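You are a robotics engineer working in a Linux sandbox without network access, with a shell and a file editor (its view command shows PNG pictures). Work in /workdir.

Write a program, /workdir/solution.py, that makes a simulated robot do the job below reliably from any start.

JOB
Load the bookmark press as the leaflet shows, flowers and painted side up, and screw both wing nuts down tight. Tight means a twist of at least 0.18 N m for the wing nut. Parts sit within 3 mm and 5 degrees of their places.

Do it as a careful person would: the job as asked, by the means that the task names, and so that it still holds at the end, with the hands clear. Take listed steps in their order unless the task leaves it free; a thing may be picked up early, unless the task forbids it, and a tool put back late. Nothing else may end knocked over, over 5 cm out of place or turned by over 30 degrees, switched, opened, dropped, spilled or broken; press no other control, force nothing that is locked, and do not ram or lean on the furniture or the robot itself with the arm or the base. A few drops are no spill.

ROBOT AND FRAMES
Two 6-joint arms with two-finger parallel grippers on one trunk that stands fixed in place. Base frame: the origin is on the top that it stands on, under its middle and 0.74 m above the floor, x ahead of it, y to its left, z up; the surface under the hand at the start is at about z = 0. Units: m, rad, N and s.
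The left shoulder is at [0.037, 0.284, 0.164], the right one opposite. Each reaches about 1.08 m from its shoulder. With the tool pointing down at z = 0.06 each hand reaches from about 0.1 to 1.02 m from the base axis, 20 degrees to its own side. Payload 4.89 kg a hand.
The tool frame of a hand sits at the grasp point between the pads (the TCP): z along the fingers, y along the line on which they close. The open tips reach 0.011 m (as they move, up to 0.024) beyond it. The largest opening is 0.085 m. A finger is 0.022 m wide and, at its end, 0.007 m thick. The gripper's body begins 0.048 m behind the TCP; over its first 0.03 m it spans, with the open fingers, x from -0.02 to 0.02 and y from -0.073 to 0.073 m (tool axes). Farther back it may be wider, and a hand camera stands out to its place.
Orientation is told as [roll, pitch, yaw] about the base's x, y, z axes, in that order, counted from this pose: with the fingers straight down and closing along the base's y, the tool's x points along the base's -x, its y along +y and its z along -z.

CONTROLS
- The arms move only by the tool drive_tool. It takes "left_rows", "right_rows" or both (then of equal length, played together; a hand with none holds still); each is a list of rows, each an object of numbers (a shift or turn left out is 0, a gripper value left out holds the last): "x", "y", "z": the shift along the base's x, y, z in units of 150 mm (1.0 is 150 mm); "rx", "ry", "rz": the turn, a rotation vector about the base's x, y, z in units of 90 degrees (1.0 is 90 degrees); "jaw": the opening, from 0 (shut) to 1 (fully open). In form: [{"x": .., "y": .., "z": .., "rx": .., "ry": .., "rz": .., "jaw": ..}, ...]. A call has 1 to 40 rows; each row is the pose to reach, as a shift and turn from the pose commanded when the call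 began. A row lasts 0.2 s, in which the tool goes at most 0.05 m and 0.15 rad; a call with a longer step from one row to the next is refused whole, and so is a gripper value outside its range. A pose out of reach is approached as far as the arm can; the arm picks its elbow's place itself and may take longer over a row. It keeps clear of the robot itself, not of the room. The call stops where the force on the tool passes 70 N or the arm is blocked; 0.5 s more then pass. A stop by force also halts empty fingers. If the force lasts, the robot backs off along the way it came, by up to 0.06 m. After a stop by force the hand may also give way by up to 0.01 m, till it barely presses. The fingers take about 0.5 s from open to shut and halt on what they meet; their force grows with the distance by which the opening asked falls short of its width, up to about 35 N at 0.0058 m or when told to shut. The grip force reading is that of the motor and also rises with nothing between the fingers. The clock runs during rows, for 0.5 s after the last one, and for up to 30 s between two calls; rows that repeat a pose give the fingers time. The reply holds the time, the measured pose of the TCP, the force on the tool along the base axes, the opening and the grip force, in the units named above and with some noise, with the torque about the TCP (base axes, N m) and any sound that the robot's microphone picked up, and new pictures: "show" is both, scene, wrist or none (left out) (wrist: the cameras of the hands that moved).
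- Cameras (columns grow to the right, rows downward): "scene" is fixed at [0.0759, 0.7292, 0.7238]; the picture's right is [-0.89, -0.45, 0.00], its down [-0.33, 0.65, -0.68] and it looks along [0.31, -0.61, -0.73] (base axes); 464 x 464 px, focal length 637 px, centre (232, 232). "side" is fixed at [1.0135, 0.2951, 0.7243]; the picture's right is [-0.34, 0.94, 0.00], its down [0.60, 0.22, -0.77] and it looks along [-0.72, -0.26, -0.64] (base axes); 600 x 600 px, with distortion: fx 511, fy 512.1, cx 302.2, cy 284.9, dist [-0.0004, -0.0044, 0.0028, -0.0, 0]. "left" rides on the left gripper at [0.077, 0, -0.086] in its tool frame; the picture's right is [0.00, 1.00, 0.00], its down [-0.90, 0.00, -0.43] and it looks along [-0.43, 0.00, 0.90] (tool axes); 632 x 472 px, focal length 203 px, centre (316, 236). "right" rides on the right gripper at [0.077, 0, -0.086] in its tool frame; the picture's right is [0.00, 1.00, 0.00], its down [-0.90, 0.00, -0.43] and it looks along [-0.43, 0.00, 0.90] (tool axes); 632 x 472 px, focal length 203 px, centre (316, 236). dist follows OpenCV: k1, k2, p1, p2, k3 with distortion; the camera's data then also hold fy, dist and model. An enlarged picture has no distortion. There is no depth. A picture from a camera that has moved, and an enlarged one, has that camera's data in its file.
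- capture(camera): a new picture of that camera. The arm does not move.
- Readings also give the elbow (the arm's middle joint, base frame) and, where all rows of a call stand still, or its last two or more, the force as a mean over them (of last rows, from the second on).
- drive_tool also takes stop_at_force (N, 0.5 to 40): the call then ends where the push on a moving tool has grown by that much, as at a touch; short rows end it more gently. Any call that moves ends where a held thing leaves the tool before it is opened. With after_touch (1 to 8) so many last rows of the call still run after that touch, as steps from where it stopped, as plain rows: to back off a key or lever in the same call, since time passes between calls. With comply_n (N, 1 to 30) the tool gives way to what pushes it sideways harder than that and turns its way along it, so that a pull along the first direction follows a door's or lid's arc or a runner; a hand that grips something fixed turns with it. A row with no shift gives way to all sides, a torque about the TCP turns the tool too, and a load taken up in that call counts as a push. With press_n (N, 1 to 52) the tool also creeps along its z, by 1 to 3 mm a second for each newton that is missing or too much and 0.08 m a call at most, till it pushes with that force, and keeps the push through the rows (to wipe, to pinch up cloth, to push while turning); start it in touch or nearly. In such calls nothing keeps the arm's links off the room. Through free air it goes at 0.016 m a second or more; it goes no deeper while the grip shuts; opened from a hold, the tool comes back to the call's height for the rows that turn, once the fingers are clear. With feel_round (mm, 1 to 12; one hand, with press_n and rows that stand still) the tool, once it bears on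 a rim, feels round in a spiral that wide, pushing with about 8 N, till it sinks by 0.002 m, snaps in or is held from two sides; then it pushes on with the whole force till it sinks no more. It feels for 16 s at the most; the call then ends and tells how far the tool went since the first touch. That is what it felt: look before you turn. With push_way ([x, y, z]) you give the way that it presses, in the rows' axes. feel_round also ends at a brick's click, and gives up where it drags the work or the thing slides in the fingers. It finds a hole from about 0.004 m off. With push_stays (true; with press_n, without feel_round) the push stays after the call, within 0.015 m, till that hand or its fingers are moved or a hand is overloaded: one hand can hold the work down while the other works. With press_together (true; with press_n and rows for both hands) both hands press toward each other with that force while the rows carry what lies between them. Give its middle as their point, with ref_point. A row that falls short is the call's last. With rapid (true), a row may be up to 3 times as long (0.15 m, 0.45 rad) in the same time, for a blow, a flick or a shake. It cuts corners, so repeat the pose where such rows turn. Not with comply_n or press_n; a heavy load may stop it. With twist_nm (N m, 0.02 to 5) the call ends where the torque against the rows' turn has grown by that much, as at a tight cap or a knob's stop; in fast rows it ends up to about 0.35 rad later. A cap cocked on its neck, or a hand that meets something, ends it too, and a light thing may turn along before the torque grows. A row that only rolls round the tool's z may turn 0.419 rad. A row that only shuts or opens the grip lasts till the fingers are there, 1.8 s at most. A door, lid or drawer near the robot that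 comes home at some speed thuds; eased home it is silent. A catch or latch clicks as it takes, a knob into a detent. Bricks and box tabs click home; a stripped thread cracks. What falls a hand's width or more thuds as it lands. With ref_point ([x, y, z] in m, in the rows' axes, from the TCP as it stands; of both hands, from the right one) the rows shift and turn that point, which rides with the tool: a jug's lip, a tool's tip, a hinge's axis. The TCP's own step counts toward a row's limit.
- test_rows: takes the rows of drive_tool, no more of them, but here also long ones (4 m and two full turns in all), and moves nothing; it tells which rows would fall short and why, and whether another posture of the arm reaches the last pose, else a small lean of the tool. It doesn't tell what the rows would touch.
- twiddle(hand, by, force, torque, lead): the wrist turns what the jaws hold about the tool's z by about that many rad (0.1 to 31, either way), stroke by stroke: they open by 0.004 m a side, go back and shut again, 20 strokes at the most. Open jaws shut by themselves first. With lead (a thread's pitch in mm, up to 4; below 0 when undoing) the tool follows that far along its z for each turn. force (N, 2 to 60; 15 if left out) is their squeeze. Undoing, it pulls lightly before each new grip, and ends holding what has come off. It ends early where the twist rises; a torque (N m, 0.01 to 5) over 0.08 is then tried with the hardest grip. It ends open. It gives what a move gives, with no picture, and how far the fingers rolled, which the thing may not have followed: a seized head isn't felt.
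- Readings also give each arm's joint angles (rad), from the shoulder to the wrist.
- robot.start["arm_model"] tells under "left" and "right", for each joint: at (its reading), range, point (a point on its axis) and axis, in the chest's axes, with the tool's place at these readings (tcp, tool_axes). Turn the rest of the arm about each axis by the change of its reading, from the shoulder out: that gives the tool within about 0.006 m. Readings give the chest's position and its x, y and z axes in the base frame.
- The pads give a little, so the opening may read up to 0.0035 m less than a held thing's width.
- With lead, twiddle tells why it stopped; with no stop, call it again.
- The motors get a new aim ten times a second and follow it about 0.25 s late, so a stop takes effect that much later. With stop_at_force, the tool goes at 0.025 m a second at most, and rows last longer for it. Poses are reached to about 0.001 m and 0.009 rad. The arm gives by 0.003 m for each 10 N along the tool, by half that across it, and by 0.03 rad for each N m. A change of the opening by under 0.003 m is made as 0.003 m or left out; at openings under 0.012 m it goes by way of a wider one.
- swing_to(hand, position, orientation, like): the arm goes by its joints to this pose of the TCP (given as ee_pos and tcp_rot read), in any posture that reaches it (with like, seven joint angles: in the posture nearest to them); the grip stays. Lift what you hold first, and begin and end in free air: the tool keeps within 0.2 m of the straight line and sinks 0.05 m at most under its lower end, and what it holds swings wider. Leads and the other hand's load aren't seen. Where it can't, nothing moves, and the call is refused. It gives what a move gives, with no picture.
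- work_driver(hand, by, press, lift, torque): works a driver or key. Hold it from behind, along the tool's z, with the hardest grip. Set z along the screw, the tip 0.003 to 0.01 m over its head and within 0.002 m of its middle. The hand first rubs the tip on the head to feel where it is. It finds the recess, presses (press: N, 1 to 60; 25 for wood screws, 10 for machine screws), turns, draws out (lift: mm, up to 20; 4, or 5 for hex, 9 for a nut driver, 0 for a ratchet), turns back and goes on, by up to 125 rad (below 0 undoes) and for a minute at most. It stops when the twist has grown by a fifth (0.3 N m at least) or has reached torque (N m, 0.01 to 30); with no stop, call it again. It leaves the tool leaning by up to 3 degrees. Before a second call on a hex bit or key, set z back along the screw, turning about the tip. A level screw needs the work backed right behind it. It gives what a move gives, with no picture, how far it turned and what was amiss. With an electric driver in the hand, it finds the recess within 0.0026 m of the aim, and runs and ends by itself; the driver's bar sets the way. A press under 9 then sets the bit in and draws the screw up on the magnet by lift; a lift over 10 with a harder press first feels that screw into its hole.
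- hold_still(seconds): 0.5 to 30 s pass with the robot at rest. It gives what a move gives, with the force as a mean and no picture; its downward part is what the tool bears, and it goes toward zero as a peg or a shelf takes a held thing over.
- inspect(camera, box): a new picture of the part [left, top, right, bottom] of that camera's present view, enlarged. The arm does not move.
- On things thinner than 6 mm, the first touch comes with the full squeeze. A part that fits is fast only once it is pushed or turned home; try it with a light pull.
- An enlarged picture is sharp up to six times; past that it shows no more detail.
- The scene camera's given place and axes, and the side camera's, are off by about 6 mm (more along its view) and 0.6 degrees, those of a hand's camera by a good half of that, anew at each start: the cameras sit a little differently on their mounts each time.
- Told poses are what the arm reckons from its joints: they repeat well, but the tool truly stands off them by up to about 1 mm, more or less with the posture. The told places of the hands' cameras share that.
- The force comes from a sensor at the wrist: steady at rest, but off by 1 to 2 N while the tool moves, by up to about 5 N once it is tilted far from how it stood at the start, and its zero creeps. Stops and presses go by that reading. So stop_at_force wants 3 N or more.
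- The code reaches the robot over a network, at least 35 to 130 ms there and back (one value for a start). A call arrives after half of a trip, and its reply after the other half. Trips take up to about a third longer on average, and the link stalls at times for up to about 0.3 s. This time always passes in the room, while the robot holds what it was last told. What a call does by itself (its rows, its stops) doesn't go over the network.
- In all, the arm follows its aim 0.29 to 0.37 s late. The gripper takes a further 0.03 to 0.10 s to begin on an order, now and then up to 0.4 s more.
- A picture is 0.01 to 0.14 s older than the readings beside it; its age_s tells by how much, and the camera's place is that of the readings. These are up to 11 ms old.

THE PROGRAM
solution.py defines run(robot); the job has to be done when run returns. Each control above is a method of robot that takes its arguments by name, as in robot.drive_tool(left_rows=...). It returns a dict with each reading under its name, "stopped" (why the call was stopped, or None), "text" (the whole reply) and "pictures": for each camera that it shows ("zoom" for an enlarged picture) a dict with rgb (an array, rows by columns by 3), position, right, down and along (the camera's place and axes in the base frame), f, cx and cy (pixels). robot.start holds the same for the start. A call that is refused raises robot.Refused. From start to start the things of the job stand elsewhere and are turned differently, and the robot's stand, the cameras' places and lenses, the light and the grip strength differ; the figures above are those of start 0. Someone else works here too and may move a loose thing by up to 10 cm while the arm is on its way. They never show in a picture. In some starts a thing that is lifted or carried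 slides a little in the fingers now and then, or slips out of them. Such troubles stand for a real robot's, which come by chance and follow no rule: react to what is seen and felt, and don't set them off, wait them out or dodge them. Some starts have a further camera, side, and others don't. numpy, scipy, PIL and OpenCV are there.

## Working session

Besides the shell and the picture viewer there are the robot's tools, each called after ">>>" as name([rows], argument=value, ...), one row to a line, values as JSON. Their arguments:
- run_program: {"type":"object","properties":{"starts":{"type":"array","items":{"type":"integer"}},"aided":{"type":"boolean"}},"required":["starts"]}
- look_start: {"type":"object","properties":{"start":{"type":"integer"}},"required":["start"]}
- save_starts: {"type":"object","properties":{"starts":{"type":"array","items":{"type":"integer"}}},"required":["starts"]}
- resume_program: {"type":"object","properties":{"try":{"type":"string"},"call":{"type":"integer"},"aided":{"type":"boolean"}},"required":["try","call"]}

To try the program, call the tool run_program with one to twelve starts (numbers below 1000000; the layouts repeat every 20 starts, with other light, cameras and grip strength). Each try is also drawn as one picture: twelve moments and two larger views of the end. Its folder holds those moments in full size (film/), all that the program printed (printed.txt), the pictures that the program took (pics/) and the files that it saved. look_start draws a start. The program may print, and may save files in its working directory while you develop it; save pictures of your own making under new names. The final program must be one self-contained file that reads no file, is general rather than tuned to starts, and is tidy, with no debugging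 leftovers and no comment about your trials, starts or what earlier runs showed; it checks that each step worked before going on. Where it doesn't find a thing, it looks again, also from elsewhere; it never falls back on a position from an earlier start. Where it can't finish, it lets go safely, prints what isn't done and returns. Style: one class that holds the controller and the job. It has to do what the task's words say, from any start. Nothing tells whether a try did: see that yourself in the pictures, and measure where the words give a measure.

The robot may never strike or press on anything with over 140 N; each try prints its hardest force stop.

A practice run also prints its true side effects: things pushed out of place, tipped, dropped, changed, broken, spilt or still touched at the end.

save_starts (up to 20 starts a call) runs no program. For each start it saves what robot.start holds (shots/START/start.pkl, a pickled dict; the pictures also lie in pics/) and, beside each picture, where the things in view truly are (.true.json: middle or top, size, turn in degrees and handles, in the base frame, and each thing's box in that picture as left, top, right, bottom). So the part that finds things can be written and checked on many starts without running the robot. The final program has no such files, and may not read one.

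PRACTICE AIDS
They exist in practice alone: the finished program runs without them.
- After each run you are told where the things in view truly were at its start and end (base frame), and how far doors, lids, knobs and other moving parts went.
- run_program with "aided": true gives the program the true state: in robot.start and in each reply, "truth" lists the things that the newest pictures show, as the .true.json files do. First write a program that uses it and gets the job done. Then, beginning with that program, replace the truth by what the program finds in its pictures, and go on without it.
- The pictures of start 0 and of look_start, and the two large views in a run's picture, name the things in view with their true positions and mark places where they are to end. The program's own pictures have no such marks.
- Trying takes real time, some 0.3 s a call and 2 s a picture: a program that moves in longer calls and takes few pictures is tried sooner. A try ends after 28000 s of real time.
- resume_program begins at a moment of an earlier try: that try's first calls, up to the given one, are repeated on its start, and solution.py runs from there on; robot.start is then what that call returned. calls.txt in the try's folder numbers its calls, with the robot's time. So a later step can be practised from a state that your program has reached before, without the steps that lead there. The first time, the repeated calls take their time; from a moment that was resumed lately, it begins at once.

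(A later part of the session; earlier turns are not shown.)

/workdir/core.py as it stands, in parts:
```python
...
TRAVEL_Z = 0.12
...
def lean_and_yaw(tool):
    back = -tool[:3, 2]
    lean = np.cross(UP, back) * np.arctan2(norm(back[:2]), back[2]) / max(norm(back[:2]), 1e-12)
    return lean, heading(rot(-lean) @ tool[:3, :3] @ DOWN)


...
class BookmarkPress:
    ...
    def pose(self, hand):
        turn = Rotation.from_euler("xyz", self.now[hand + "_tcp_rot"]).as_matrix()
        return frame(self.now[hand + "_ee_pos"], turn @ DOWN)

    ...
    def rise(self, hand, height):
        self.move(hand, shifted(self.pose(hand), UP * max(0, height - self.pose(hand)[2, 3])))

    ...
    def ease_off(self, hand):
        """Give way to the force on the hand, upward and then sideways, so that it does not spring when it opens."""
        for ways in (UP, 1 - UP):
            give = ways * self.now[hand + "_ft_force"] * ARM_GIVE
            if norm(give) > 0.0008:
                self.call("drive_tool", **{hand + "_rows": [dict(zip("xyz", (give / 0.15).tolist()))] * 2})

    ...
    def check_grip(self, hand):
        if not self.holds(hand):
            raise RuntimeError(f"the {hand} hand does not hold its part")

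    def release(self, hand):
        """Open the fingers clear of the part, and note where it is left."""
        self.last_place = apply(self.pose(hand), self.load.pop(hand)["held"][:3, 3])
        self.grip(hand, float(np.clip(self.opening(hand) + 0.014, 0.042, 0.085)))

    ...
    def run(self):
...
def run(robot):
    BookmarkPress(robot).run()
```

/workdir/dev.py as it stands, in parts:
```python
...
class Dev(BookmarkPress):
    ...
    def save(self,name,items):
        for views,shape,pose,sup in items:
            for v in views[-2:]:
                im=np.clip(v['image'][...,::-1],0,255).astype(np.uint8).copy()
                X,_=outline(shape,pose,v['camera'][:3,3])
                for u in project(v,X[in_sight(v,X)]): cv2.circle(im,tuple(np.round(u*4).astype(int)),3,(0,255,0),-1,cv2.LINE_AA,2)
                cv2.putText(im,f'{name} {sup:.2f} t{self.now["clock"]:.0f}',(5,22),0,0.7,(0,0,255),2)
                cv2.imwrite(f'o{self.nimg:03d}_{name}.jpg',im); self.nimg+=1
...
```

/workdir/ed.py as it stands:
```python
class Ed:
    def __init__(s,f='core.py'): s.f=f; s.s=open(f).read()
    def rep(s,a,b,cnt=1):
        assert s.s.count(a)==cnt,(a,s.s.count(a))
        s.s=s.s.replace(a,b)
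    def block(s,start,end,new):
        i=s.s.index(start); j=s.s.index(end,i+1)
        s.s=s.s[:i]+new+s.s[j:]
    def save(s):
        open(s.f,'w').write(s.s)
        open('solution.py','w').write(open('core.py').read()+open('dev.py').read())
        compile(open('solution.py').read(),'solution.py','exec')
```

```bash
cd /workdir && awk '/def start_thread/,/def tighten/' core.py | head -140
```

```text
    def start_thread(self, hand, held):
        """Set the upright nut on a free bolt and give it its first half turn."""
        for end in sorted({-1, 1} - set(self.nuts), key=lambda end: -self.bolt(end)[1] * SIDE[hand]):
            yaw = self.stroke_start(hand, end)
            if yaw is not None:
                break
        else:
            raise RuntimeError("the free bolt is out of reach")
        for attempt, aside in enumerate((0, 0, 0.0007, -0.0007)):
            heights = (0.1,) * (attempt == 1) + (0, 0.1, 0, 0.18, 0)
            (top,), held = self.sight_bolts(hand, lambda: tool_at([*self.bolt(end)[:2], TRAVEL_Z + 0.01], yaw), [end],
                                            lambda view: self.see_held_nut(view, held), heights)
            if not self.ready_for_bolt(hand, held):
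                return self.set_down(hand, held)
            tool = tool_at([0, 0, 0], yaw)
            tool = shifted(tool, top - apply(tool @ held, [0, 0, -NUT_HEIGHT / 2]) + aside * tool[:3, 0])
            self.settle(hand, shifted(tool, 0.004 * UP))
            touched = self.lower(hand, shifted(tool, -0.007 * UP), 0.011)
            if touched and self.pose(hand)[2, 3] < tool[2, 3] - 0.0017:
                axis = (self.pose(hand)[:3, :3] @ held[:3, 3]).tolist()
                self.turn(hand, -np.pi, 0.2, press_n=3, twist_nm=0.12, ref_point=axis)
                self.check_grip(hand)
                self.ease_off(hand)
                self.release(hand)
                self.rise(hand, TRAVEL_Z)
                self.last_place = None
                self.nuts.append(end)
                return None
        raise RuntimeError("the wing nut did not go onto the bolt")

    def off_bolt(self, nut, end):
        return norm((nut[:3, 3] - self.bolt(end))[:2])

    def see_nut_on_bolt(self, end):
        """The pose of the nut on this bolt. If it is gone, the bolt counts as free again."""
        for _ in range(2):
            nut, support = self.examine(self.bolt(end) + 0.003 * UP, NUT_ATTITUDES[:1])
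            if support < 0.4 or self.off_bolt(nut, end) > 0.002:
                self.recheck_press(self.active)
            if support > 0.4 and self.off_bolt(nut, end) < 0.005:
                return nut
        self.tight.discard(end)
        if self.see_bolt(self.look(self.active), end) is not None:
            self.nuts.remove(end)
        raise RuntimeError("the wing nut is not seen on its bolt")

    def grip_wings(self, hand):
        if not 0.0015 < self.grip(hand, 0) < 0.007:
            raise RuntimeError("the fingers do not hold the wings")

    def screw_down(self, hand, nut, top_yaw, seated):
        """Grip the wings by their faces, run the nut down stroke by stroke and tighten it."""
        yaw, end_yaw = top_yaw - (top_yaw - heading(nut)) % np.pi, top_yaw - np.pi - 0.2
        place = nut[:3, 3] + UP * (0.0028 + finger_reach(0.003))
        self.grip(hand, 0.042)
        self.travel(hand, tool_at(place + 0.02 * UP, yaw))
        self.settle(hand, tool_at(place + 0.012 * UP, yaw))
        if self.lower(hand, tool_at(place, yaw)):
            raise RuntimeError("the fingers met something above the wing nut")
        unloaded, free_run = self.now[hand + "_moment"][2], nut[2, 3] - NUT_HEIGHT / 2 - self.stack_top()
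        self.grip_wings(hand)
        first_yaw, slack, lead = yaw, 0, THREAD_PITCH / (2 * np.pi)
        for _ in range(90):
            yaw += wrap(lean_and_yaw(self.pose(hand))[1] - yaw)
            sunk, angle = min((first_yaw - yaw) * lead, free_run + 0.001), yaw - end_yaw - 0.05
            if angle < 0.1:
                self.ease_off(hand)
                self.grip(hand, 0.042)
                self.turn(hand, np.pi, 0.4, self.pose(hand)[2, 3] - (place[2] - sunk))
                self.grip_wings(hand)
                yaw, first_yaw = yaw + np.pi, first_yaw + np.pi
            elif not seated:
                if free_run - sunk > 0.0015:
                    seated = self.turn(hand, -angle, 0.3, angle * lead, twist_nm=0.09)
                else:
                    self.turn(hand, 0, 0.1, press_n=HOLD_DOWN)
                    seated = self.turn(hand, -angle, 0.1, press_n=HOLD_DOWN, twist_nm=0.11)
                yaw, slack = yaw - angle / 2, 0
            else:
                self.turn(hand, -0.07, 0.1, press_n=HOLD_DOWN)
                twist = self.now[hand + "_moment"][2] - unloaded
                if twist >= TWIST:
                    self.ease_off(hand)
                    self.grip(hand, 0.042)
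                    self.rise(hand, TRAVEL_Z)
                    return
                slack += twist < 0.08
                seated = slack < 5
                if not seated:
                    self.ease_off(hand)
        raise RuntimeError("the wing nut does not come tight")

    def tighten(self, end):
```

```bash
cd /workdir && sed -n 1505,1580p core.py && cat st.py && python3 st.py 048 | head -40; python3 st.py 046 | head -40
```

```text
                slack += twist < 0.08
                seated = slack < 5
                if not seated:
                    self.ease_off(hand)
        raise RuntimeError("the wing nut does not come tight")

    def tighten(self, end):
        """Screw the nut on this bolt tight, and see that it sits on the board."""
        nut = self.see_nut_on_bolt(end)
        for hand in self.hands_for(nut[:3, 3]):
            yaw = self.stroke_start(self.choose(hand), end)
            if yaw is not None:
                break
        else:
            raise RuntimeError("the wing nut on the bolt is out of reach")
        self.screw_down(hand, nut, yaw, end in self.tight)
        self.tight.discard(end)
        if self.see_nut_on_bolt(end)[2, 3] - NUT_HEIGHT / 2 > self.stack_top() + 0.002:
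            raise RuntimeError("the wing nut has stopped above the board")
        self.tight.add(end)

    def fasten(self):
        """Bring one more nut onto a bolt, standing it up first if need be, and screw it tight."""
        for _ in range(6):
            for end in set(self.nuts) - self.tight:
                return self.tighten(end)
            nut = self.find_nut()
            perched = [end for end in (-1, 1) if self.off_bolt(nut, end) < 0.003 and tilt(nut) < 8 * DEG]
            if perched:
                self.nuts += perched
                self.last_place = None
                continue
            hand, held = self.take_nut(nut)
            if self.ready_for_bolt(hand, held):
                self.start_thread(hand, held)
            else:
                self.set_down(hand, held)
        raise RuntimeError("the wing nut could not be stood up")

    # ------------------------------------------------------------ the job

    def run(self):
        try:
            for hand in SIDE:
                self.rise(hand, 0.34)
            self.persist(3, self.take_stock)
            for kind in ORDER:
                self.last_place = None
                if self.places[kind]:
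                    self.free_rails.insert(0, self.places[kind].pop())
                    self.last_place = self.free_rails[0][:3, 3]
                self.persist(12, self.lay, kind)
            self.last_place = None
            while len(self.tight) < 2:
                self.persist(12, self.fasten)
            self.persist(3, self.tighten, self.nuts[0])
        except MISHAPS as trouble:
            print(f"Stopped: {trouble}.")
        try:
            for hand in SIDE:
                self.let_go(hand)
                self.park(hand)
        except MISHAPS as trouble:
            print(f"The hands are not parked: {trouble}.")
        left = [f"lay the {kind}" for kind in ORDER[len(self.stack) - 1:]]
        left += ["screw a wing nut tight"] * (2 - len(self.tight))
        print("Not done: " + ", ".join(left) + "." if left else "The press is loaded and both wing nuts are tight.")


def run(robot):
    BookmarkPress(robot).run()
import sys,re,glob,numpy as np
for f in sorted(sum((glob.glob(f'runs/{p}*/log.txt') for p in sys.argv[1:]),[])):
    on=False;out=[]
    for l in open(f):
        s=l.strip()
        m=re.match(r'([\d.]+) (\w+) ?(\w*)',s)
        if m and m.group(2) in('start_thread','tighten','fasten','put_back','find_nut','set_down'):
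            on=m.group(2)=='start_thread'
            if on: out.append('|'+m.group(3)[0])
        if not on: continue
        if s.startswith('-> see_held_nut'): held=np.array([float(x) for x in re.findall(r'-?\d+\.\d',s)[:3]])
        if s.startswith('-> see_bolt') and 'None' not in s: top=np.array([float(x) for x in re.findall(r'-?\d\.\d*',s)[:3]])*1000
        if s.startswith('. ') and 'stop_at_force' in s:
            p,F=[np.array(eval(x)) for x in re.findall(r'\[[-\d., e]+\]',s)[:2]]
            yaw=float(re.search(r'\] (-?[\d.]+) F',s).group(1))
            X=-np.array([np.cos(yaw),np.sin(yaw)]);Y=np.array([-np.sin(yaw),np.cos(yaw)])
            d=p[:2]*1000+X*held[0]+Y*held[1]-top[:2]
            out.append(f'dz{p[2]*1000-held[2]-9-63:.1f}({d@X:.1f},{d@Y:.1f})')
        if s.startswith('. ') and 'press_n' in s: out.append('ok%.1f'%(eval(re.findall(r'\[[-\d., e]+\]',s)[1])[2]*1000-held[2]-72))
    print(f.split('/')[1],' '.join(out))
048_start300 |l dz-3.2(-0.1,0.3) ok-3.7 |r dz-3.1(0.6,0.0) ok-3.5
048_start302 |l dz-3.1(0.0,-0.3) ok-3.7 |r dz-3.0(0.3,0.1) ok-3.5
048_start308 |l dz-2.6(-0.7,0.0) ok-3.2 |l dz-3.0(0.3,0.3) ok-3.5
048_start310 |r dz-3.1(0.2,0.2) ok-3.6 |l dz-2.4(-0.5,-0.1) ok-3.3
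048_start311 |l dz-3.2(-0.1,-0.0) ok-3.8 |l dz-2.9(0.5,-0.1) ok-3.5
048_start312 |l dz-2.7(0.1,-0.1) ok-3.2 |r |r dz-3.2(-0.6,-0.0) ok-3.8
048_start313 |l dz-3.1(-0.4,0.2) ok-3.5 |l dz-2.7(-0.2,-0.5) ok-3.6
048_start314 |r dz-3.2(-0.7,-0.4) ok-3.9 |l |l dz-2.7(-0.2,-0.5) ok-3.4
048_start316 |r dz-2.9(-0.3,-0.3) ok-3.5 |r dz-2.9(-0.4,-0.2) ok-3.4
048_start318 |r dz-0.8(-0.8,0.2) dz-1.9(-0.1,0.3) ok-2.1 |r dz-2.2(0.2,0.3) ok-3.3 |r dz-3.1(0.1,-0.6) ok-3.8
046_start215 
```

```bash
cd /workdir && sed -n 1,62p core.py && sed -n 408,716p core.py
```

```text
"""Load the bookmark press in the leaflet's order and screw both wing nuts tight.

Poses are 4 x 4 matrices in the base frame. Things are found by matching the edges of their
shapes to the pictures of the hand cameras, which are calibrated on the sheets first.
"""
import contextlib
import functools
import itertools

import cv2
import numpy as np
from numpy.linalg import inv, norm
from scipy.optimize import least_squares
from scipy.spatial.transform import Rotation

DEG = np.pi / 180
UP = np.array([0.0, 0.0, 1.0])
DOWN = np.diag([-1.0, 1.0, -1.0])
SIDE = {"left": 1, "right": -1}
OTHER = {"left": "right", "right": "left"}
TABLE = np.array([[0, 0, 1, 0]])       # a solid is given by the planes that bound it
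MISHAPS = (RuntimeError, ValueError)   # a step did not work, or its pictures gave nothing to reckon with

# The layers from the base up, as the leaflet shows them.
ORDER = ("card", "pansy blotter", "card", "daisy blotter", "card", "painted board")
THICKNESS = {"base": 0.020, "card": 0.004, "pansy blotter": 0.005, "daisy blotter": 0.005, "painted board": 0.012}
# Colours as (log red/green, log blue/green), counted from the table's wood.
TINT = {"base": (0.17, -0.19), "card": (0.055, -0.06), "pansy blotter": (-0.115, 0.16), "daisy blotter": (0.04, 0.26),
        "painted board": (-0.68, 0.22), "steel": (-0.13, 0.22), "leaflet": (-0.09, 0.14)}

BOARD_TOP, RAIL_TOP = 0.009, 0.019
SHEET_WIDTH = 0.056
BOLT_X, BOLT_TOP, THREAD_PITCH = 0.078, 0.063, 0.001
NUT_SPAN, NUT_HEIGHT = 0.032, 0.018
WING_MM = [(4.5, 1.3), (12.2, 4.8), (12.9, 5.8), (16, 14.4), (15.9, 15.7), (15.1, 17.2), (13.8, 18), (9.3, 18),
           (8.2, 17.4), (7.5, 16.2), (4.5, 5.6)]
TWIST = 0.31       # N m, well over the 0.18 that counts as tight
HOLD_DOWN = 25     # N on the nut, so that the loose press does not turn along
TRAVEL_Z = 0.12
WALL_CORNER = (0.24, 0.6)   # a wall stands at the table's left edge: from this x on, and this far from its middle
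SLACK = 0.008      # how much wider than a part the fingers open for it
NUT_OPENING = NUT_SPAN + SLACK
ARM_GIVE = (0.00015, 0.00015, 0.0003)   # m per N, with the fingers down

# Where the left hand looks from (x, y, z, yaw in degrees); the right hand mirrors it.
OVERVIEW = ((0.39, 0.15, 0.24, 0), (0.37, 0.33, 0.22, 0), (0.34, 0.26, 0.22, 110), (0.34, 0.26, 0.22, -110))
CLOSE_VIEWS = ((0.36, 0.27, 0.13, -110), (0.41, 0.24, 0.13, 0), (0.36, 0.27, 0.13, 110))
# How a sheet may lie: the height of its middle, and its slope along and across in degrees.
LEANS = ((0.016, 0, 22), (0.032, 0, 18), (0.018, 8, 0), (0.038, 17, 0), (0.02, 0, 38), (0.035, 0, 38), (0.025, 10, 18),
         (0.025, 10, -18), (0.045, 28, 0), (0.025, 0, 54), (0.05, 0, 54), (0.028, 0, 70), (0.058, 0, 35))
LIES = [(z, 0, 0) for z in (0.025, 0.005, 0.045, 0.068)]
LIES += [(z, sign * along, sign * across) for z, along, across in LEANS for sign in (-1, 1)]
LIES += [(z, 0, 90) for z in (0.028, 0.04, 0.052, 0.064)]
# How a nut may lie: the slope of its bore and its roll about it, in degrees. The first is upright.
NUT_ATTITUDES = [(0, 0), (180, 0), *itertools.product((30, 55, 72, 90, 115, 135, 155), (0, -19, 19, -40, 40))]
# How far a fit may move a sheet (x, y, z, and about them) that lies at a known height, about so, or anyhow.
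FLAT = (0.01, 0.01, 1e-5, 1e-4, 1e-4, 0.05)
STEADY = (0.01, 0.01, 0.004, 0.02, 0.03, 0.05)
LOOSE = (0.01, 0.01, 0.01, 0.2, 0.1, 0.05)


# ---------------------------------------------------------------- poses


class BookmarkPress:
    """Drives both arms through the job. A step that did not work raises RuntimeError and is tried anew."""

    def __init__(self, robot):
        self.robot, self.now = robot, robot.start
        self.arms = robot.start["arm_model"]
        self.shapes = {kind: sheet_shape(kind) for kind in ORDER}
        self.shapes.update({"press": press_shape(THICKNESS["base"]), "rest board": rest_board_shape()})
        self.nut = nut_shape()
        self.mount = {hand: inv(self.pose(hand)) @ told_pose(robot.start["pictures"][hand]) for hand in SIDE}
        self.wood = {}            # the table's colour in each camera
        self.leaflet = None       # the middle of its foot
        self.stand = []           # the solid that the leaflet and its stand fill
        self.middle = -0.12       # y of the table's middle; till it is measured, the wall is taken to be near
        self.press = None
        self.places = {}          # kind: where the loose sheets of that kind were seen
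        self.boards = {}          # hand: the pose of the rest board on its side
        self.stack = ["base"]
        self.nuts = []            # the ends of the press (-1, 1) whose bolts bear a nut
        self.tight = set()
        self.active = "left"
        self.free_rails = []      # poses on the rails that sheets have been taken from
        self.load = {}            # hand: its part's widths, pose in the tool's frame and resting places
        self.misses = []          # the tool's poses in the grips on a nut that have failed in a row
        self.decoys = []          # places where the part in work seemed to lie, but did not
        self.last_place = None    # where the part in work was last seen, put or lost

    # ------------------------------------------------------------ readings and the arms' geometry

    def call(self, control, **arguments):
        try:
            reply = getattr(self.robot, control)(**arguments)
        except self.robot.Refused as refusal:
            raise RuntimeError(f"{control} was refused: {refusal}") from refusal
        if "left_ee_pos" in reply:
            self.now = reply
        return reply

    def pose(self, hand):
        turn = Rotation.from_euler("xyz", self.now[hand + "_tcp_rot"]).as_matrix()
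        return frame(self.now[hand + "_ee_pos"], turn @ DOWN)

    def opening(self, hand):
        return float(np.clip(self.now[hand + "_grip_width"], 0, 0.085))

    def stack_top(self):
        return sum(THICKNESS[kind] for kind in self.stack)

    def forward(self, hand, angles):
        """The tool's pose and each joint's point and axis at these angles."""
        arm, link = self.arms[hand], frame(self.now["chest position"], np.transpose(self.now["chest axes"]))
        points, axes = [], []
        for point, axis, angle in zip(np.array(arm["point"]), np.array(arm["axis"]), angles - arm["at"]):
            points.append(apply(link, point))
            axes.append(link[:3, :3] @ axis)
            turn = rot(axis * angle)
            link = link @ frame(point - turn @ point, turn)
        return link @ frame(arm["tcp"], np.transpose(arm["tool_axes"])), np.array(points), np.array(axes)

    def joints_for(self, hand, angles, goal):
        """The angles near these that put the tool at the goal, or None."""
        low, high = np.transpose(self.arms[hand]["range"])
        for _ in range(20):
            tool, points, axes = self.forward(hand, angles)
            miss = np.r_[goal[:3, 3] - tool[:3, 3], unrot(goal[:3, :3] @ tool[:3, :3].T)]
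            if norm(miss) < 1e-3:
                return angles if np.all((angles > low + 0.02) & (angles < high - 0.02) | (low == high)) else None
            jacobian = np.vstack([np.cross(axes, tool[:3, 3] - points).T, axes.T])
            change = jacobian.T @ np.linalg.solve(jacobian @ jacobian.T + 1e-5 * np.eye(6), miss)
            angles = angles + change * min(1, 0.3 / np.abs(change).max())
        return None

    def clearance(self, hand, angles, opening):
        """The least room between the arm, as a set of balls, and the table, the room, the leaflet and the press."""
        tool, points, _ = self.forward(hand, angles)
        half = opening / 2
        fingers = [[0, s * (half + 0.005), z, r] for s in (-1, 1) for z, r in ((0.005, 0.009), (-0.02, 0.013))]
        body = [[0, s * y, z, 0.02] for s in (-1, 1) for y, z in ((half + 0.008, -0.045), (half / 2 + 0.032, -0.07))]
        wrist = [[0, 0, z, 0.038] for z in (-0.095, -0.125, -0.16, -0.2)] + [[0, 0, -0.242, 0.058]]
        camera = [[0.072, 0, -0.1, 0.03]]
        balls = np.array(fingers + body + wrist + camera)
        centres = np.r_[apply(tool, balls[:, :3]), np.linspace(points[3], points[4], 5), points[5:6]]
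        radii = np.r_[balls[:, 3], [0.06] * 6]
        x, y, z = centres.T
        wall = np.maximum(WALL_CORNER[0] - x, WALL_CORNER[1] + self.middle - y) - 1.25 * radii
        gaps = [(z - radii)[len(fingers):] - RAIL_TOP, 0.72 - np.abs(y) - radii, wall]
        gaps += [(centres @ solid[:, :3].T + solid[:, 3]).max(1) - radii for solid in self.stand]
        if self.press is not None:
            solid = solids_at(prism(box(-0.1, 0.1, -0.035, 0.035), 0, self.stack_top() + 0.012), self.press)[0]
            gaps.append(((centres @ solid[:, :3].T + solid[:, 3]).max(1) - radii)[len(fingers):])
        return np.concatenate(gaps).min()

    # ------------------------------------------------------------ moving

    def route(self, hand, goals, opening=None, step=0.04):
        """Row poses through the goals that keep within the joints' ranges and off the room, or None."""
        opening = self.opening(hand) if opening is None else opening
        for long_way in (False, True):
            angles, path = np.array(self.now[hand + "_joint angles"]), [self.pose(hand)]
            least = min(0, self.clearance(hand, angles, opening) - 0.001)
            for goal in goals:
                high = min(path[-1][2, 3], goal[2, 3]) > TRAVEL_Z - 0.015
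                legs = between(path[-1], goal, step, long_way and high and gap(path[-1], goal)[1] > 0.3)
                long_way = long_way and len(legs) < 22
                path += legs
            for pose in path[1:]:
                angles = self.joints_for(hand, angles, pose)
                if angles is None or self.clearance(hand, angles, opening) < least:
                    break
            else:
                return path[1:]
        return None

    @staticmethod
    def rows(start, path):
        rows, last = [], np.zeros(3)
        for pose in path:
            turn = unrot(pose[:3, :3] @ start[:3, :3].T)
            last = turn if norm(turn - last) < np.pi else turn * (1 - 2 * np.pi / norm(turn))
            move = np.r_[(pose[:3, 3] - start[:3, 3]) / 0.15, last / (np.pi / 2)]
            rows.append(dict(zip(("x", "y", "z", "rx", "ry", "rz"), move.tolist())))
        return rows

    def from_base(self, place):
        """The level vector from the nearer arm's base to a place."""
        return min(((place - arm["point"][0]) * [1, 1, 0] for arm in self.arms.values()), key=norm)

    def plan(self, hand, goal, *further, opening=None):
        """A path over the things on the table to the goal, from which the further poses can be reached, or None."""
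        def thinned(poses, count):
            return poses[::-1][::len(poses) // count + 1][::-1]

        start, outward = self.pose(hand), self.from_base(goal[:3, 3])
        rise, above = (shifted(pose, UP * max(0, TRAVEL_Z - pose[2, 3])) for pose in (start, goal))
        hub = tool_at([0.36, 0.18 * SIDE[hand], 0.25])
        margin = [shifted(pose, -0.005 * outward / norm(outward)) for pose in (above, goal)]
        for goals in ([rise, above, goal], [rise, hub, above, goal]):
            path = self.route(hand, goals + list(further), opening)
            if path:
                end = 1 + next(i for i, pose in enumerate(path) if max(gap(pose, goal)) < 1e-6)
                rows = self.rows(start, thinned(path[:end], 26) + margin + thinned(path[end:], 12))
                if not any("short" in key for key in self.call("test_rows", **{hand + "_rows": rows})):
                    return path[:end]
        return None

    def follow(self, hand, path, **options):
        """Drive along a path; True if the call was stopped."""
        start, path = self.pose(hand), path + path[-1:]
        for i in range(0, len(path), 40):
            if self.call("drive_tool", **{hand + "_rows": self.rows(start, path[i:i + 40])}, **options)["stopped"]:
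                return True
            start = path[i:i + 40][-1]
        distance, angle = gap(self.pose(hand), path[-1])
        if distance > 0.008 or angle > 0.05:
            raise RuntimeError(f"the {hand} hand fell short of its goal")
        return False

    def go(self, hand, path):
        if path is None:
            raise RuntimeError(f"the {hand} hand has no clear way")
        if self.follow(hand, path):
            raise RuntimeError(self.now["stopped"])

    def travel(self, hand, goal):
        self.go(hand, self.plan(hand, goal))

    def travel_near(self, hand, goal):
        """Travel to a pose that need not be met exactly: if it is barred, to one farther in or ahead."""
        shifts = ([x, -y * SIDE[hand], 0] for y in (0, 0.04, 0.08, 0.12) for x in (0, 0.04))
        self.go(hand, next(filter(None, (self.plan(hand, shifted(goal, shift)) for shift in shifts)), None))

    def move(self, hand, goal):
        self.go(hand, self.route(hand, [goal]))

    def rise(self, hand, height):
        self.move(hand, shifted(self.pose(hand), UP * max(0, height - self.pose(hand)[2, 3])))

    def settle(self, hand, goal):
        """Move, then take out what the joints' play leaves over."""
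        for _ in range(4):
            self.move(hand, goal)
            distance, angle = gap(self.pose(hand), goal)
            if distance < 0.0003 and angle < 0.003:
                break

    def lower(self, hand, goal, gently=0.008, force=3):
        """Go straight to the goal, slowly at the end; True if a touch ended it."""
        start = self.pose(hand)
        near = shifted(goal, (start - goal)[:3, 3] * gently / max(gap(start, goal)[0], gently))
        return self.follow(hand, between(start, near, 0.004) + between(near, goal, 0.001), stop_at_force=force)

    def turn(self, hand, angle, pace, sink=0.0, **options):
        """Turn the hand about the vertical; True if the call was stopped."""
        steps = np.linspace(0, 1, int(abs(angle) / pace) + 2)[1:]
        rows = [{"rz": float(angle * t / (np.pi / 2)), "z": float(-sink * t / 0.15)} for t in steps]
        return bool(self.call("drive_tool", **{hand + "_rows": rows}, **options)["stopped"])

    def ease_off(self, hand):
        """Give way to the force on the hand, upward and then sideways, so that it does not spring when it opens."""
        for ways in (UP, 1 - UP):
            give = ways * self.now[hand + "_ft_force"] * ARM_GIVE
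            if norm(give) > 0.0008:
                self.call("drive_tool", **{hand + "_rows": [dict(zip("xyz", (give / 0.15).tolist()))] * 2})

    def grip(self, hand, opening):
        self.call("drive_tool", **{hand + "_rows": [{"jaw": opening / 0.085}] * 2})
        return self.opening(hand)

    def park(self, hand, tucked=False):
        """Raise the hand out of the way; tucked in, the arm also leaves room for the other hand round its base."""
        side = SIDE[hand]
        rest = tool_at([0.13, 0.15 * side, 0.64], -70 * DEG * side) if tucked else tool_at([0.38, 0.33 * side, 0.45])
        if self.pose(hand)[2, 3] < rest[2, 3] - 0.01:
            self.travel_near(hand, rest)

    def choose(self, hand, place=(0, 0)):
        """Give this hand the table, for work at this place."""
        self.park(OTHER[hand], place[0] < 0.3 and place[1] * SIDE[hand] < -0.1)
        self.active = hand
        return hand

    def hands_for(self, place):
        return sorted(SIDE, key=lambda hand: -SIDE[hand] * place[1] - 0.1 * (hand == self.active))

    def take_hold(self, hand, part, widths, rests):
        """Shut the fingers slowly on a part whose width is in this range, and lift it. Returns its pose in the hand."""
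        held = inv(self.pose(hand)) @ part
        openings = np.arange(max(0, widths[0] - 0.003), self.opening(hand) - 0.003, 0.0034)
        self.call("drive_tool", **{hand + "_rows": [{"jaw": float(opening / 0.085)} for opening in openings[::-1]]})
        self.load[hand] = {"widths": widths, "held": held, "rests": rests}
        self.check_grip(hand)
        self.rise(hand, TRAVEL_Z)
        self.check_grip(hand)
        return held

    def holds(self, hand):
        return hand in self.load and self.load[hand]["widths"][0] < self.opening(hand) < self.load[hand]["widths"][1]

    def check_grip(self, hand):
        if not self.holds(hand):
            raise RuntimeError(f"the {hand} hand does not hold its part")

    def release(self, hand):
        """Open the fingers clear of the part, and note where it is left."""
        self.last_place = apply(self.pose(hand), self.load.pop(hand)["held"][:3, 3])
        self.grip(hand, float(np.clip(self.opening(hand) + 0.014, 0.042, 0.085)))

    def put_back(self, hand):
        """Lower the held part onto the first of its resting places that the hand can reach."""
        for rest, turn in itertools.product(self.load[hand]["rests"], (0, np.pi)):
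            tool = rest @ level(0, 0, 0, turn) @ inv(self.load[hand]["held"])
            path = self.plan(hand, shifted(tool, 0.035 * UP), tool)
            if path:
                self.go(hand, path)
                self.lower(hand, tool, 0.02)
                return
        self.lower(hand, shifted(self.pose(hand), UP * (0.02 - self.pose(hand)[2, 3])))

    def let_go(self, hand):
        """Put down what the hand still holds, open and rise."""
        with contextlib.suppress(*MISHAPS):
            if self.holds(hand):
                self.put_back(hand)
        if hand in self.load:
            self.release(hand)
        elif self.opening(hand) < 0.04:
            self.ease_off(hand)
            self.grip(hand, 0.042)
        self.rise(hand, TRAVEL_Z)

    def persist(self, tries, step, *arguments):
        """Do a step; after a mishap, free the hands and do it anew."""
        for left in reversed(range(tries)):
            try:
                return step(*arguments)
            except MISHAPS:
                for hand in SIDE:
                    with contextlib.suppress(*MISHAPS):
                        self.let_go(hand)
                if not left:
                    raise

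    # ------------------------------------------------------------ looking

    def view(self, hand, picture):
        image, centre = picture["rgb"].astype(np.float32), np.array([picture["cx"], picture["cy"]]) - 0.5
        f = picture["f"]
        if picture.get("dist") is not None:
            lens, ideal = (np.array([[f, 0, centre[0]], [0, fy, centre[1]], [0, 0, 1]]) for fy in (picture["fy"], f))
            image = cv2.undistort(image, lens, np.array(picture["dist"], float), None, ideal)
        gripper = solids_at(gripper_shape(self.opening(hand)), self.pose(hand))
        return {"hand": hand, "image": cv2.GaussianBlur(image, (0, 0), 0.6), "f": f, "centre": centre,
                "camera": self.pose(hand) @ self.mount[hand], "solids": gripper + self.stand}

    def look(self, hand):
        return self.view(hand, self.call("capture", camera=hand)["pictures"][hand])

    def magnify(self, view, point, size):
        """An enlarged picture of about this size (m) round a point."""
        whole = np.array(view["image"].shape[1::-1])
        pixels = np.ptp(project(view, point + size / 2 * np.r_[np.eye(3), -np.eye(3)]), axis=0).max()
        half = whole / 2 * np.clip(pixels / whole[1], 1 / 6, 0.9)
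        middle = np.clip(project(view, point), half + 1, whole - half - 1)
        reply = self.call("inspect", camera=view["hand"], box=np.r_[middle - half, middle + half].astype(int).tolist())
        zoom = self.view(view["hand"], reply["pictures"]["zoom"])
        return dict(zoom, image=cv2.GaussianBlur(zoom["image"], (0, 0), 0.8), solids=view["solids"])
```

```bash
cd /workdir && python3 st.py 03 04 | grep -o "dz[-0-9.]*([^)]*) ok[-0-9.]*" | sed 's/([^)]*)//; s/dz//; s/ok//' | awk '{printf "%s %s %.1f\n",$1,$2,$1-$2}' | sort -k1,1nr | head -40; python3 st.py 03 04 | grep -o "ok[-0-9.]*" | wc -l
```

```text
-1.5 -1.6 0.1
-1.6 -3.0 1.4
-1.8 -1.9 0.1
-1.9 -2.1 0.2
-2.0 -2.7 0.7
-2.2 -3.3 1.1
-2.4 -3.1 0.7
-2.4 -3.3 0.9
-2.4 -3.3 0.9
-2.4 2205.4 -2207.8
-2.5 -3.0 0.5
-2.5 -3.3 0.8
-2.5 -3.5 1.0
-2.6 -3.0 0.4
-2.6 -3.1 0.5
-2.6 -3.1 0.5
-2.6 -3.2 0.6
-2.6 -3.6 1.0
-2.6 -3.8 1.2
-2.7 -3.2 0.5
-2.7 -3.3 0.6
-2.7 -3.3 0.6
-2.7 -3.4 0.7
-2.7 -3.4 0.7
-2.7 -3.5 0.8
-2.7 -3.5 0.8
-2.7 -3.6 0.9
-2.7 -3.6 0.9
-2.7 2305.3 -2308.0
-2.8 -3.3 0.5
-2.8 -3.4 0.6
-2.8 -3.4 0.6
-2.8 -3.7 0.9
-2.9 -3.3 0.4
-2.9 -3.4 0.5
-2.9 -3.4 0.5
-2.9 -3.4 0.5
-2.9 -3.4 0.5
-2.9 -3.4 0.5
-2.9 -3.4 0.5
90
```

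```bash
cd /workdir && cat dev.py | head -150; sed -n 1373,1418p core.py; sed -n 876,911p core.py
```

```text
# ======== development wrapper (not part of the final program)
import pickle, time, traceback, os, sys
_fit=fit
LOG=open('log.txt','w'); TESTS=open('tests.txt','w')
def log(*a):
    print(*a,file=LOG); LOG.flush()
def brief(x):
    if isinstance(x,np.ndarray):
        if x.shape==(4,4):
            if x[2,2]<-0.1 or True:
                return f"[{x[0,3]*1000:.1f} {x[1,3]*1000:.1f} {x[2,3]*1000:.1f} h{heading(x)/DEG:.1f} t{tilt(x)/DEG:.1f}]"
        return np.array2string(x,precision=4,suppress_small=True,threshold=20).replace('\n','')
    if isinstance(x,dict): return '<view>' if 'image' in x else '<dict>'
    if isinstance(x,(list,tuple)): return '('+' '.join(brief(y) for y in x[:6])+')'
    if isinstance(x,(float,np.floating)): return f'{x:.4g}'
    if callable(x): return '<f>'
    return str(x)
class Dev(BookmarkPress):
    depth=0; ncall=0; nimg=0; npic=0; fits=[]
    def call(self,control,**k):
        r=super().call(control,**k)
        if control=='test_rows' and any('short' in x for x in r): print('TEST',self.now['clock'],r['text'][:300].replace('\n',' | '),file=TESTS,flush=True)
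        if control!='test_rows':
            notes=[l for l in r['text'].split('\n') if l and not l.startswith(('left_','right_','chest','clock','stops so far')) and 'joints allow' not in l and 'hardest press' not in l] if 'left_ee_pos' in r else []
            h='left' if 'left_rows' in k else 'right'
            if control=='drive_tool' and (r['stopped'] or notes or len(k)>1): log('  '*self.depth,'.',r['clock'],{a:b for a,b in k.items() if 'rows' not in a},(r['stopped'] or '').split(';')[0][:70].replace('the force on the tool changed','F').replace('stopped in ',''),r[h+'_ee_pos'],r[h+'_tcp_rot'][2],'F',r[h+'_ft_force'],'Mz',r[h+'_moment'][2],'w',r[h+'_grip_width'],[n[:100] for n in notes if not n.startswith('stopped')])
        if r.get('stopped') and not any(a in k for a in ('stop_at_force','twist_nm')) and 'left the tool' not in r['stopped']: TROUBLE.insert(0,'FORCE %.0f'%self.now['clock'])
        if 'leant' in r['text']: TROUBLE.insert(0,'LEANT %.0f'%self.now['clock'])
        for t in r.get('truth') or []:
            if any(w in t['name'] for w in ('nut','press b','card','blotter')) and r.get('pictures') and control=='capture':
                key=(t['name'],tuple(t['centre']),t['yaw'],t['tilt'])
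                if key not in self.seen and t['centre'][2]<0.075: self.seen.add(key); log('  '*self.depth,'  TRUTH',*key)
        return r
    seen=set(); nsp=0
    def spot_sheet(self,views,kind,place):
        r,s=super().spot_sheet(views,kind,place); log('  '*self.depth,'spot',brief(r),round(float(s),2))
        T=self.now.get('truth')
        if T and (r is None or tilt(r)>0.12 or r[2,3]<0.012) and self.nsp<12:
            vs=[dict(v,image=cv2.imencode('.png',np.clip(v['image']+.5,0,255).astype(np.uint8))[1]) for v in views]
            pickle.dump(dict(views=vs,kind=kind,place=place,truth=T,press=self.press,stack=list(self.stack),wood=self.wood,stand=self.stand,found=r),open(f'spot{self.nsp:02d}.pkl','wb')); self.nsp+=1
        return r,s
    def save(self,name,items):
        for views,shape,pose,sup in items:
            for v in views[-2:]:
                im=np.clip(v['image'][...,::-1],0,255).astype(np.uint8).copy()
                X,_=outline(shape,pose,v['camera'][:3,3])
                for u in project(v,X[in_sight(v,X)]): cv2.circle(im,tuple(np.round(u*4).astype(int)),3,(0,255,0),-1,cv2.LINE_AA,2)
                cv2.putText(im,f'{name} {sup:.2f} t{self.now["clock"]:.0f}',(5,22),0,0.7,(0,0,255),2)
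                cv2.imwrite(f'o{self.nimg:03d}_{name}.jpg',im); self.nimg+=1
def fit(views,shape,guess,freedom,reach=0.003):
    r=_fit(views,shape,guess,freedom,reach); Dev.fits.append((views,shape,r[0],r[1])); return r
def traced(name,pic):
    f=getattr(BookmarkPress,name)
    def g(self,*a,**k):
        quiet=name in('find_slabs','best_nut','see_bolt','see_press','bolt_in_hole','see_held_sheet','see_held_nut','steel_spots','stroke_start','seated')
        if not quiet: log('  '*self.depth,self.now['clock'],name,*map(brief,a))
        self.depth+=1; n=len(Dev.fits)
        try: r=f(self,*a,**k)
        except RuntimeError as e:
            self.depth-=1
            if not getattr(e,'told',0):
                e.told=1; log('  '*self.depth,'!!!',self.now['clock'],name,e); TROUBLE.append(f"{self.now['clock']:.0f} {name}: {e}")
                F=Dev.fits[n:]
                if F and pic: self.save('X'+name,[max(F,key=lambda x:x[3])])
            raise
        self.depth-=1
        F=Dev.fits[n:]
        sup=sorted((round(float(x[3]),2) for x in F),reverse=True)[:4]
        mute=name=='find_slabs' and (self.leaflet is None or not r or self.depth>2 or a[1]=='press') or (name=='seated' and not r and not F)
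        if (r is not None or quiet) and not mute: log('  '*self.depth,'->',name,a[1] if name=='find_slabs' else '',brief(r),sup if pic or name=='see_press' else '',brief(self.press) if name=='see_press' else '')
        if F and pic and not mute and (r is not None and len(r) if name=='find_slabs' else True): self.save(name,[F[-1] if name=='see_held_sheet' else max(F,key=lambda x:x[3])])
        if self.depth<=1: del Dev.fits[:]
        return r
    setattr(Dev,name,g)
TROUBLE=[]
for n in 'take_stock lay find_sheet take_sheet take_by_faces hand_over slip_on draw_clear put_back seated fasten find_nut examine take_nut set_down start_thread see_nut_on_bolt screw_down tighten see_press steel_spots stroke_start'.split(): traced(n,False)
def _np(self,nut):
    r=BookmarkPress.nut_pinches(self,nut); log('  '*self.depth,'pinches',len(r),[(round(c),round(tilt(inv(t)@nut)/DEG)) for c,t in r[:4]],'roll',round(np.arcsin(nut[2,0])/DEG)); return r
Dev.nut_pinches=_np
def _sb(self,views,place):
    n=len(Dev.fits); BookmarkPress.see_board(self,views,place)
    if Dev.fits[n:]: log('  '*self.depth,'see_board',[round(float(x[3]),2) for x in Dev.fits[n:]],[brief(b@level(-0.033,0,0)) for b in self.boards.values()])
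    del Dev.fits[n:]
Dev.see_board=_sb
def _th(self,hand,*a):
    t=self.now['clock']
    try: return BookmarkPress.take_hold(self,hand,*a)
    finally: log('  '*self.depth,'HOLD',self.now[hand+'_grip_width'],self.now[hand+'_grasp_force'],round(self.now['clock']-t,1))
Dev.take_hold=_th
for n in 'find_slabs best_nut see_bolt see_held_sheet see_held_nut'.split(): traced(n,True)
def _ts(self,views,kind,sheet):
    r=BookmarkPress.top_side(self,views,kind,sheet)
    if sys._getframe(1).f_code.co_name in('spot_sheet','seated'):
        face=apply(min((sheet,turned_over(kind,sheet)),key=tilt),grid(np.linspace(-0.055,0.055,23),(-0.008,0.008))); border=apply(min((sheet,turned_over(kind,sheet)),key=tilt),grid(np.linspace(-0.088,0.088,23),(-0.022,0.022)))
        log('  '*self.depth,'TINT',sys._getframe(1).f_code.co_name,kind,[(len(t),round(float(norm(np.median(b,0)-TINT[kind])),3),round(float(np.percentile(norm(t-TINT[kind],axis=1),70)),3),round(float(np.mean(norm(t-TINT[kind],axis=1)>0.3)),2)) for t,b in ((self.tints(v,face),self.tints(v,border)) for v in views) if len(t)>5 and len(b)>5])
    return r
Dev.top_side=_ts
def flip(d):
    for hand in SIDE: d.rise(hand,0.34)
    d.persist(3,d.take_stock)
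    def one(kind):
        d.last_place=d.places[kind][0][:3,3]
        keep=d.places[kind].pop(); d.free_rails=[keep]
        try:
            sheet=d.find_sheet(kind); hand,held=d.take_sheet(kind,sheet); d.hand_over(hand,kind,held)
            d.let_go(OTHER[hand]); d.let_go(hand)
        finally: d.places[kind].append(keep)
    for kind in ('pansy blotter','daisy blotter','painted board'):
        with contextlib.suppress(RuntimeError): d.persist(1,one,kind)
    d.free_rails=[]
    for kind in ORDER:
        d.last_place=None
        if d.places[kind]:
            d.free_rails.insert(0,d.places[kind].pop()); d.last_place=d.free_rails[0][:3,3]
        d.persist(12,d.lay,kind)
SCENARIO=None
def run(robot):
    d=Dev(robot); t=time.process_time()
    try: SCENARIO(d) if SCENARIO else d.run()
    except Exception: log(traceback.format_exc()); print(traceback.format_exc()[-600:])
    log('mount',{h:(m[:3,3]*1000).round(1).tolist() for h,m in d.mount.items()},'boards',[brief(b@level(-0.033,0,0)) for b in d.boards.values()],'leaflet',brief(d.leaflet),'cpu',time.process_time()-t)
    print('; '.join(t.replace('the held thing left the tool','SLIP').replace('stopped in ','')[:50] for t in TROUBLE)[:330])
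        return hand, held

    def ready_for_bolt(self, hand, held):
        """Whether the hand has the nut upright and by its wing tips."""
        return held[2, 2] < -np.cos(5 * DEG) and self.opening(hand) > NUT_SPAN - 0.004

    def set_down(self, hand, held):
        """Put the held nut on the hand's rest board, standing if the hand can lean far enough."""
        points = np.r_[apply(held, self.nut["edges"][:, 0]), finger_corners(NUT_SPAN)]
        spots = apply(self.boards[hand], grid([-0.008], SIDE[hand] * np.array([0.084, 0.034])))
        for (_, yaw, pitch), spot in itertools.product(self.ways_to_set_down(held), spots):
            tool = tool_at([0, 0, 0], yaw, pitch)
            tool = shifted(tool, [*(spot - apply(tool, held[:3, 3]))[:2], BOARD_TOP - apply(tool, points)[:, 2].min()])
            path = self.plan(hand, shifted(tool, 0.025 * UP), tool)
            if path:
                break
        else:
            raise RuntimeError("there is no room to set the wing nut down")
        self.go(hand, path)
        self.lower(hand, shifted(tool, -0.012 * UP), 0.017)
        self.check_grip(hand)
        self.release(hand)
        self.rise(hand, TRAVEL_Z)

    def see_held_nut(self, view, held, least_support=0.3):
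        """The held nut's pose in the tool's frame, measured anew."""
        self.check_grip(view["hand"])
        tool = self.pose(view["hand"])
        zoom = self.magnify(view, apply(tool, held[:3, 3]), 0.04)
        slides = itertools.product((0, -9, 9, -18, 18), range(-20, 21, 10), [0])
        guesses = [tool @ frame(held[:3, 3], rot(np.array(slide) * DEG) @ held[:3, :3]) for slide in slides]
        starts = [tool @ held, *itertools.islice(search(zoom, self.nut, guesses, 0.008, 0.0004), 6)]
        nut, support = self.best_nut([zoom], starts, (0.003, 0.003, 0.001, 0.1, 0.05, 0.05))
        if support < least_support:
            raise RuntimeError("the wing nut is not seen in the hand")
        return inv(tool) @ nut

    def stroke_start(self, hand, end):
        """A yaw from which this hand can turn half a turn and a little more over the bolt, or None."""
        place = self.bolt(end) + 0.023 * UP
        for yaw in np.array([95, 60, 130, 25, 160, -10]) * DEG:
            sweep = [tool_at(place, yaw - turn) for turn in (0, 1.7, 3.4)]
            if self.plan(hand, tool_at([*place[:2], TRAVEL_Z], yaw), *sweep, opening=0.042):
                return yaw
        return None

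    def bolt(self, end):
        return apply(self.press, [end * BOLT_X, 0, BOLT_TOP])

    def see_bolt(self, view, end):
        """The top of a bolt, from an enlarged picture; None if it is not where the press's pose puts it."""
        shape, guess = bolt_shape(min(0.02, BOLT_TOP - self.stack_top() - 0.002)), frame(self.bolt(end))
        zoom = self.magnify(view, guess[:3, 3] - 0.005 * UP, 0.04)
        starts = [guess, *itertools.islice(search(zoom, shape, [guess], 0.003, 0.0003), 2)]
        pose, support = max((fit([zoom], shape, start, (0.003, 0.003) + (1e-5,) * 4, 0.001) for start in starts),
                            key=lambda result: result[1])
        return pose[:3, 3] if support > 0.42 else None

    def sight_bolts(self, hand, station, ends, see_load, heights):
        """Go to station(), which follows the press, and find the tops of these bolts from there.

        Where they do not show, the press is looked for anew, from these heights above the station in turn.
        Returns the tops and what see_load(view) makes of the held part.
        """
        for height in heights:
            self.travel(hand, shifted(station(), UP * height))
            view = self.look(hand)
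            held = see_load(view)
            tops = [None if height else self.see_bolt(view, end) for end in ends]
            if all(top is not None for top in tops):
                return tops, held
            self.see_press([view])
        self.recheck_press(hand)
        raise RuntimeError("the bolts are not in sight")

    def recheck_press(self, hand):
        """Put down what the hand holds and look for the press with nothing in the camera's way."""
        self.let_go(hand)
        self.see_press(list(self.look_twice(self.press[:3, 3])))

    # ------------------------------------------------------------ the sheets
```

```bash
cd /workdir && cp core.py v/core_048.py && cat > e1.py <<'EOF'
from ed import Ed
e=Ed()
e.rep('''        """Set the upright nut on a free bolt and give it its first half turn."""
''','''        """Set the upright nut on a free bolt and give it its first half turn; let go only if the thread took it."""
        def twirl(angle):
            axis = self.pose(hand)[:3, :3] @ held[:3, 3]
            self.turn(hand, angle, 0.2, press_n=3, twist_nm=0.12, ref_point=axis.tolist())
            self.check_grip(hand)

''')
e.rep('''            if touched and self.pose(hand)[2, 3] < tool[2, 3] - 0.0017:
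                axis = (self.pose(hand)[:3, :3] @ held[:3, 3]).tolist()
                self.turn(hand, -np.pi, 0.2, press_n=3, twist_nm=0.12, ref_point=axis)
                self.check_grip(hand)
                self.ease_off(hand)
                self.release(hand)
                self.rise(hand, TRAVEL_Z)
                self.last_place = None
                self.nuts.append(end)
                return None
''','''            if not touched or self.pose(hand)[2, 3] > tool[2, 3] - 0.0015:
                continue
            twirl(-np.pi)
            if self.pose(hand)[2, 3] < tool[2, 3] - THREAD_BITE:
                self.ease_off(hand)
                self.release(hand)
                self.rise(hand, TRAVEL_Z)
                self.last_place = None
                self.nuts.append(end)
                return None
            twirl((yaw + 1 - lean_and_yaw(self.pose(hand))[1]) % (2 * np.pi) - 1)
''')
e.rep('''NUT_SPAN, NUT_HEIGHT = 0.032, 0.018
''','''THREAD_BITE = 0.0024   # how far a nut is down its bolt, at the least, when the thread has taken it
NUT_SPAN, NUT_HEIGHT = 0.032, 0.018
''')
e.save()
e=Ed('dev.py')
e.rep('''SCENARIO=None
''','''def falseneg(d):
    global THREAD_BITE
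    turn=d.turn; state={'n':0}
    def t(hand,angle,pace,sink=0.0,**o):
        global THREAD_BITE
        r=turn(hand,angle,pace,sink,**o)
        if o.get('press_n')==3 and angle<0:
            state['n']+=1; THREAD_BITE=0.1 if state['n']%2 else 0.0024
        return r
    d.turn=t; d.run()
SCENARIO=falseneg
''')
e.save()
EOF
python3 e1.py && python3 -c "import ast;ast.parse(open('solution.py').read())" && awk 'length>120' core.py
```

```text
(no output)
```

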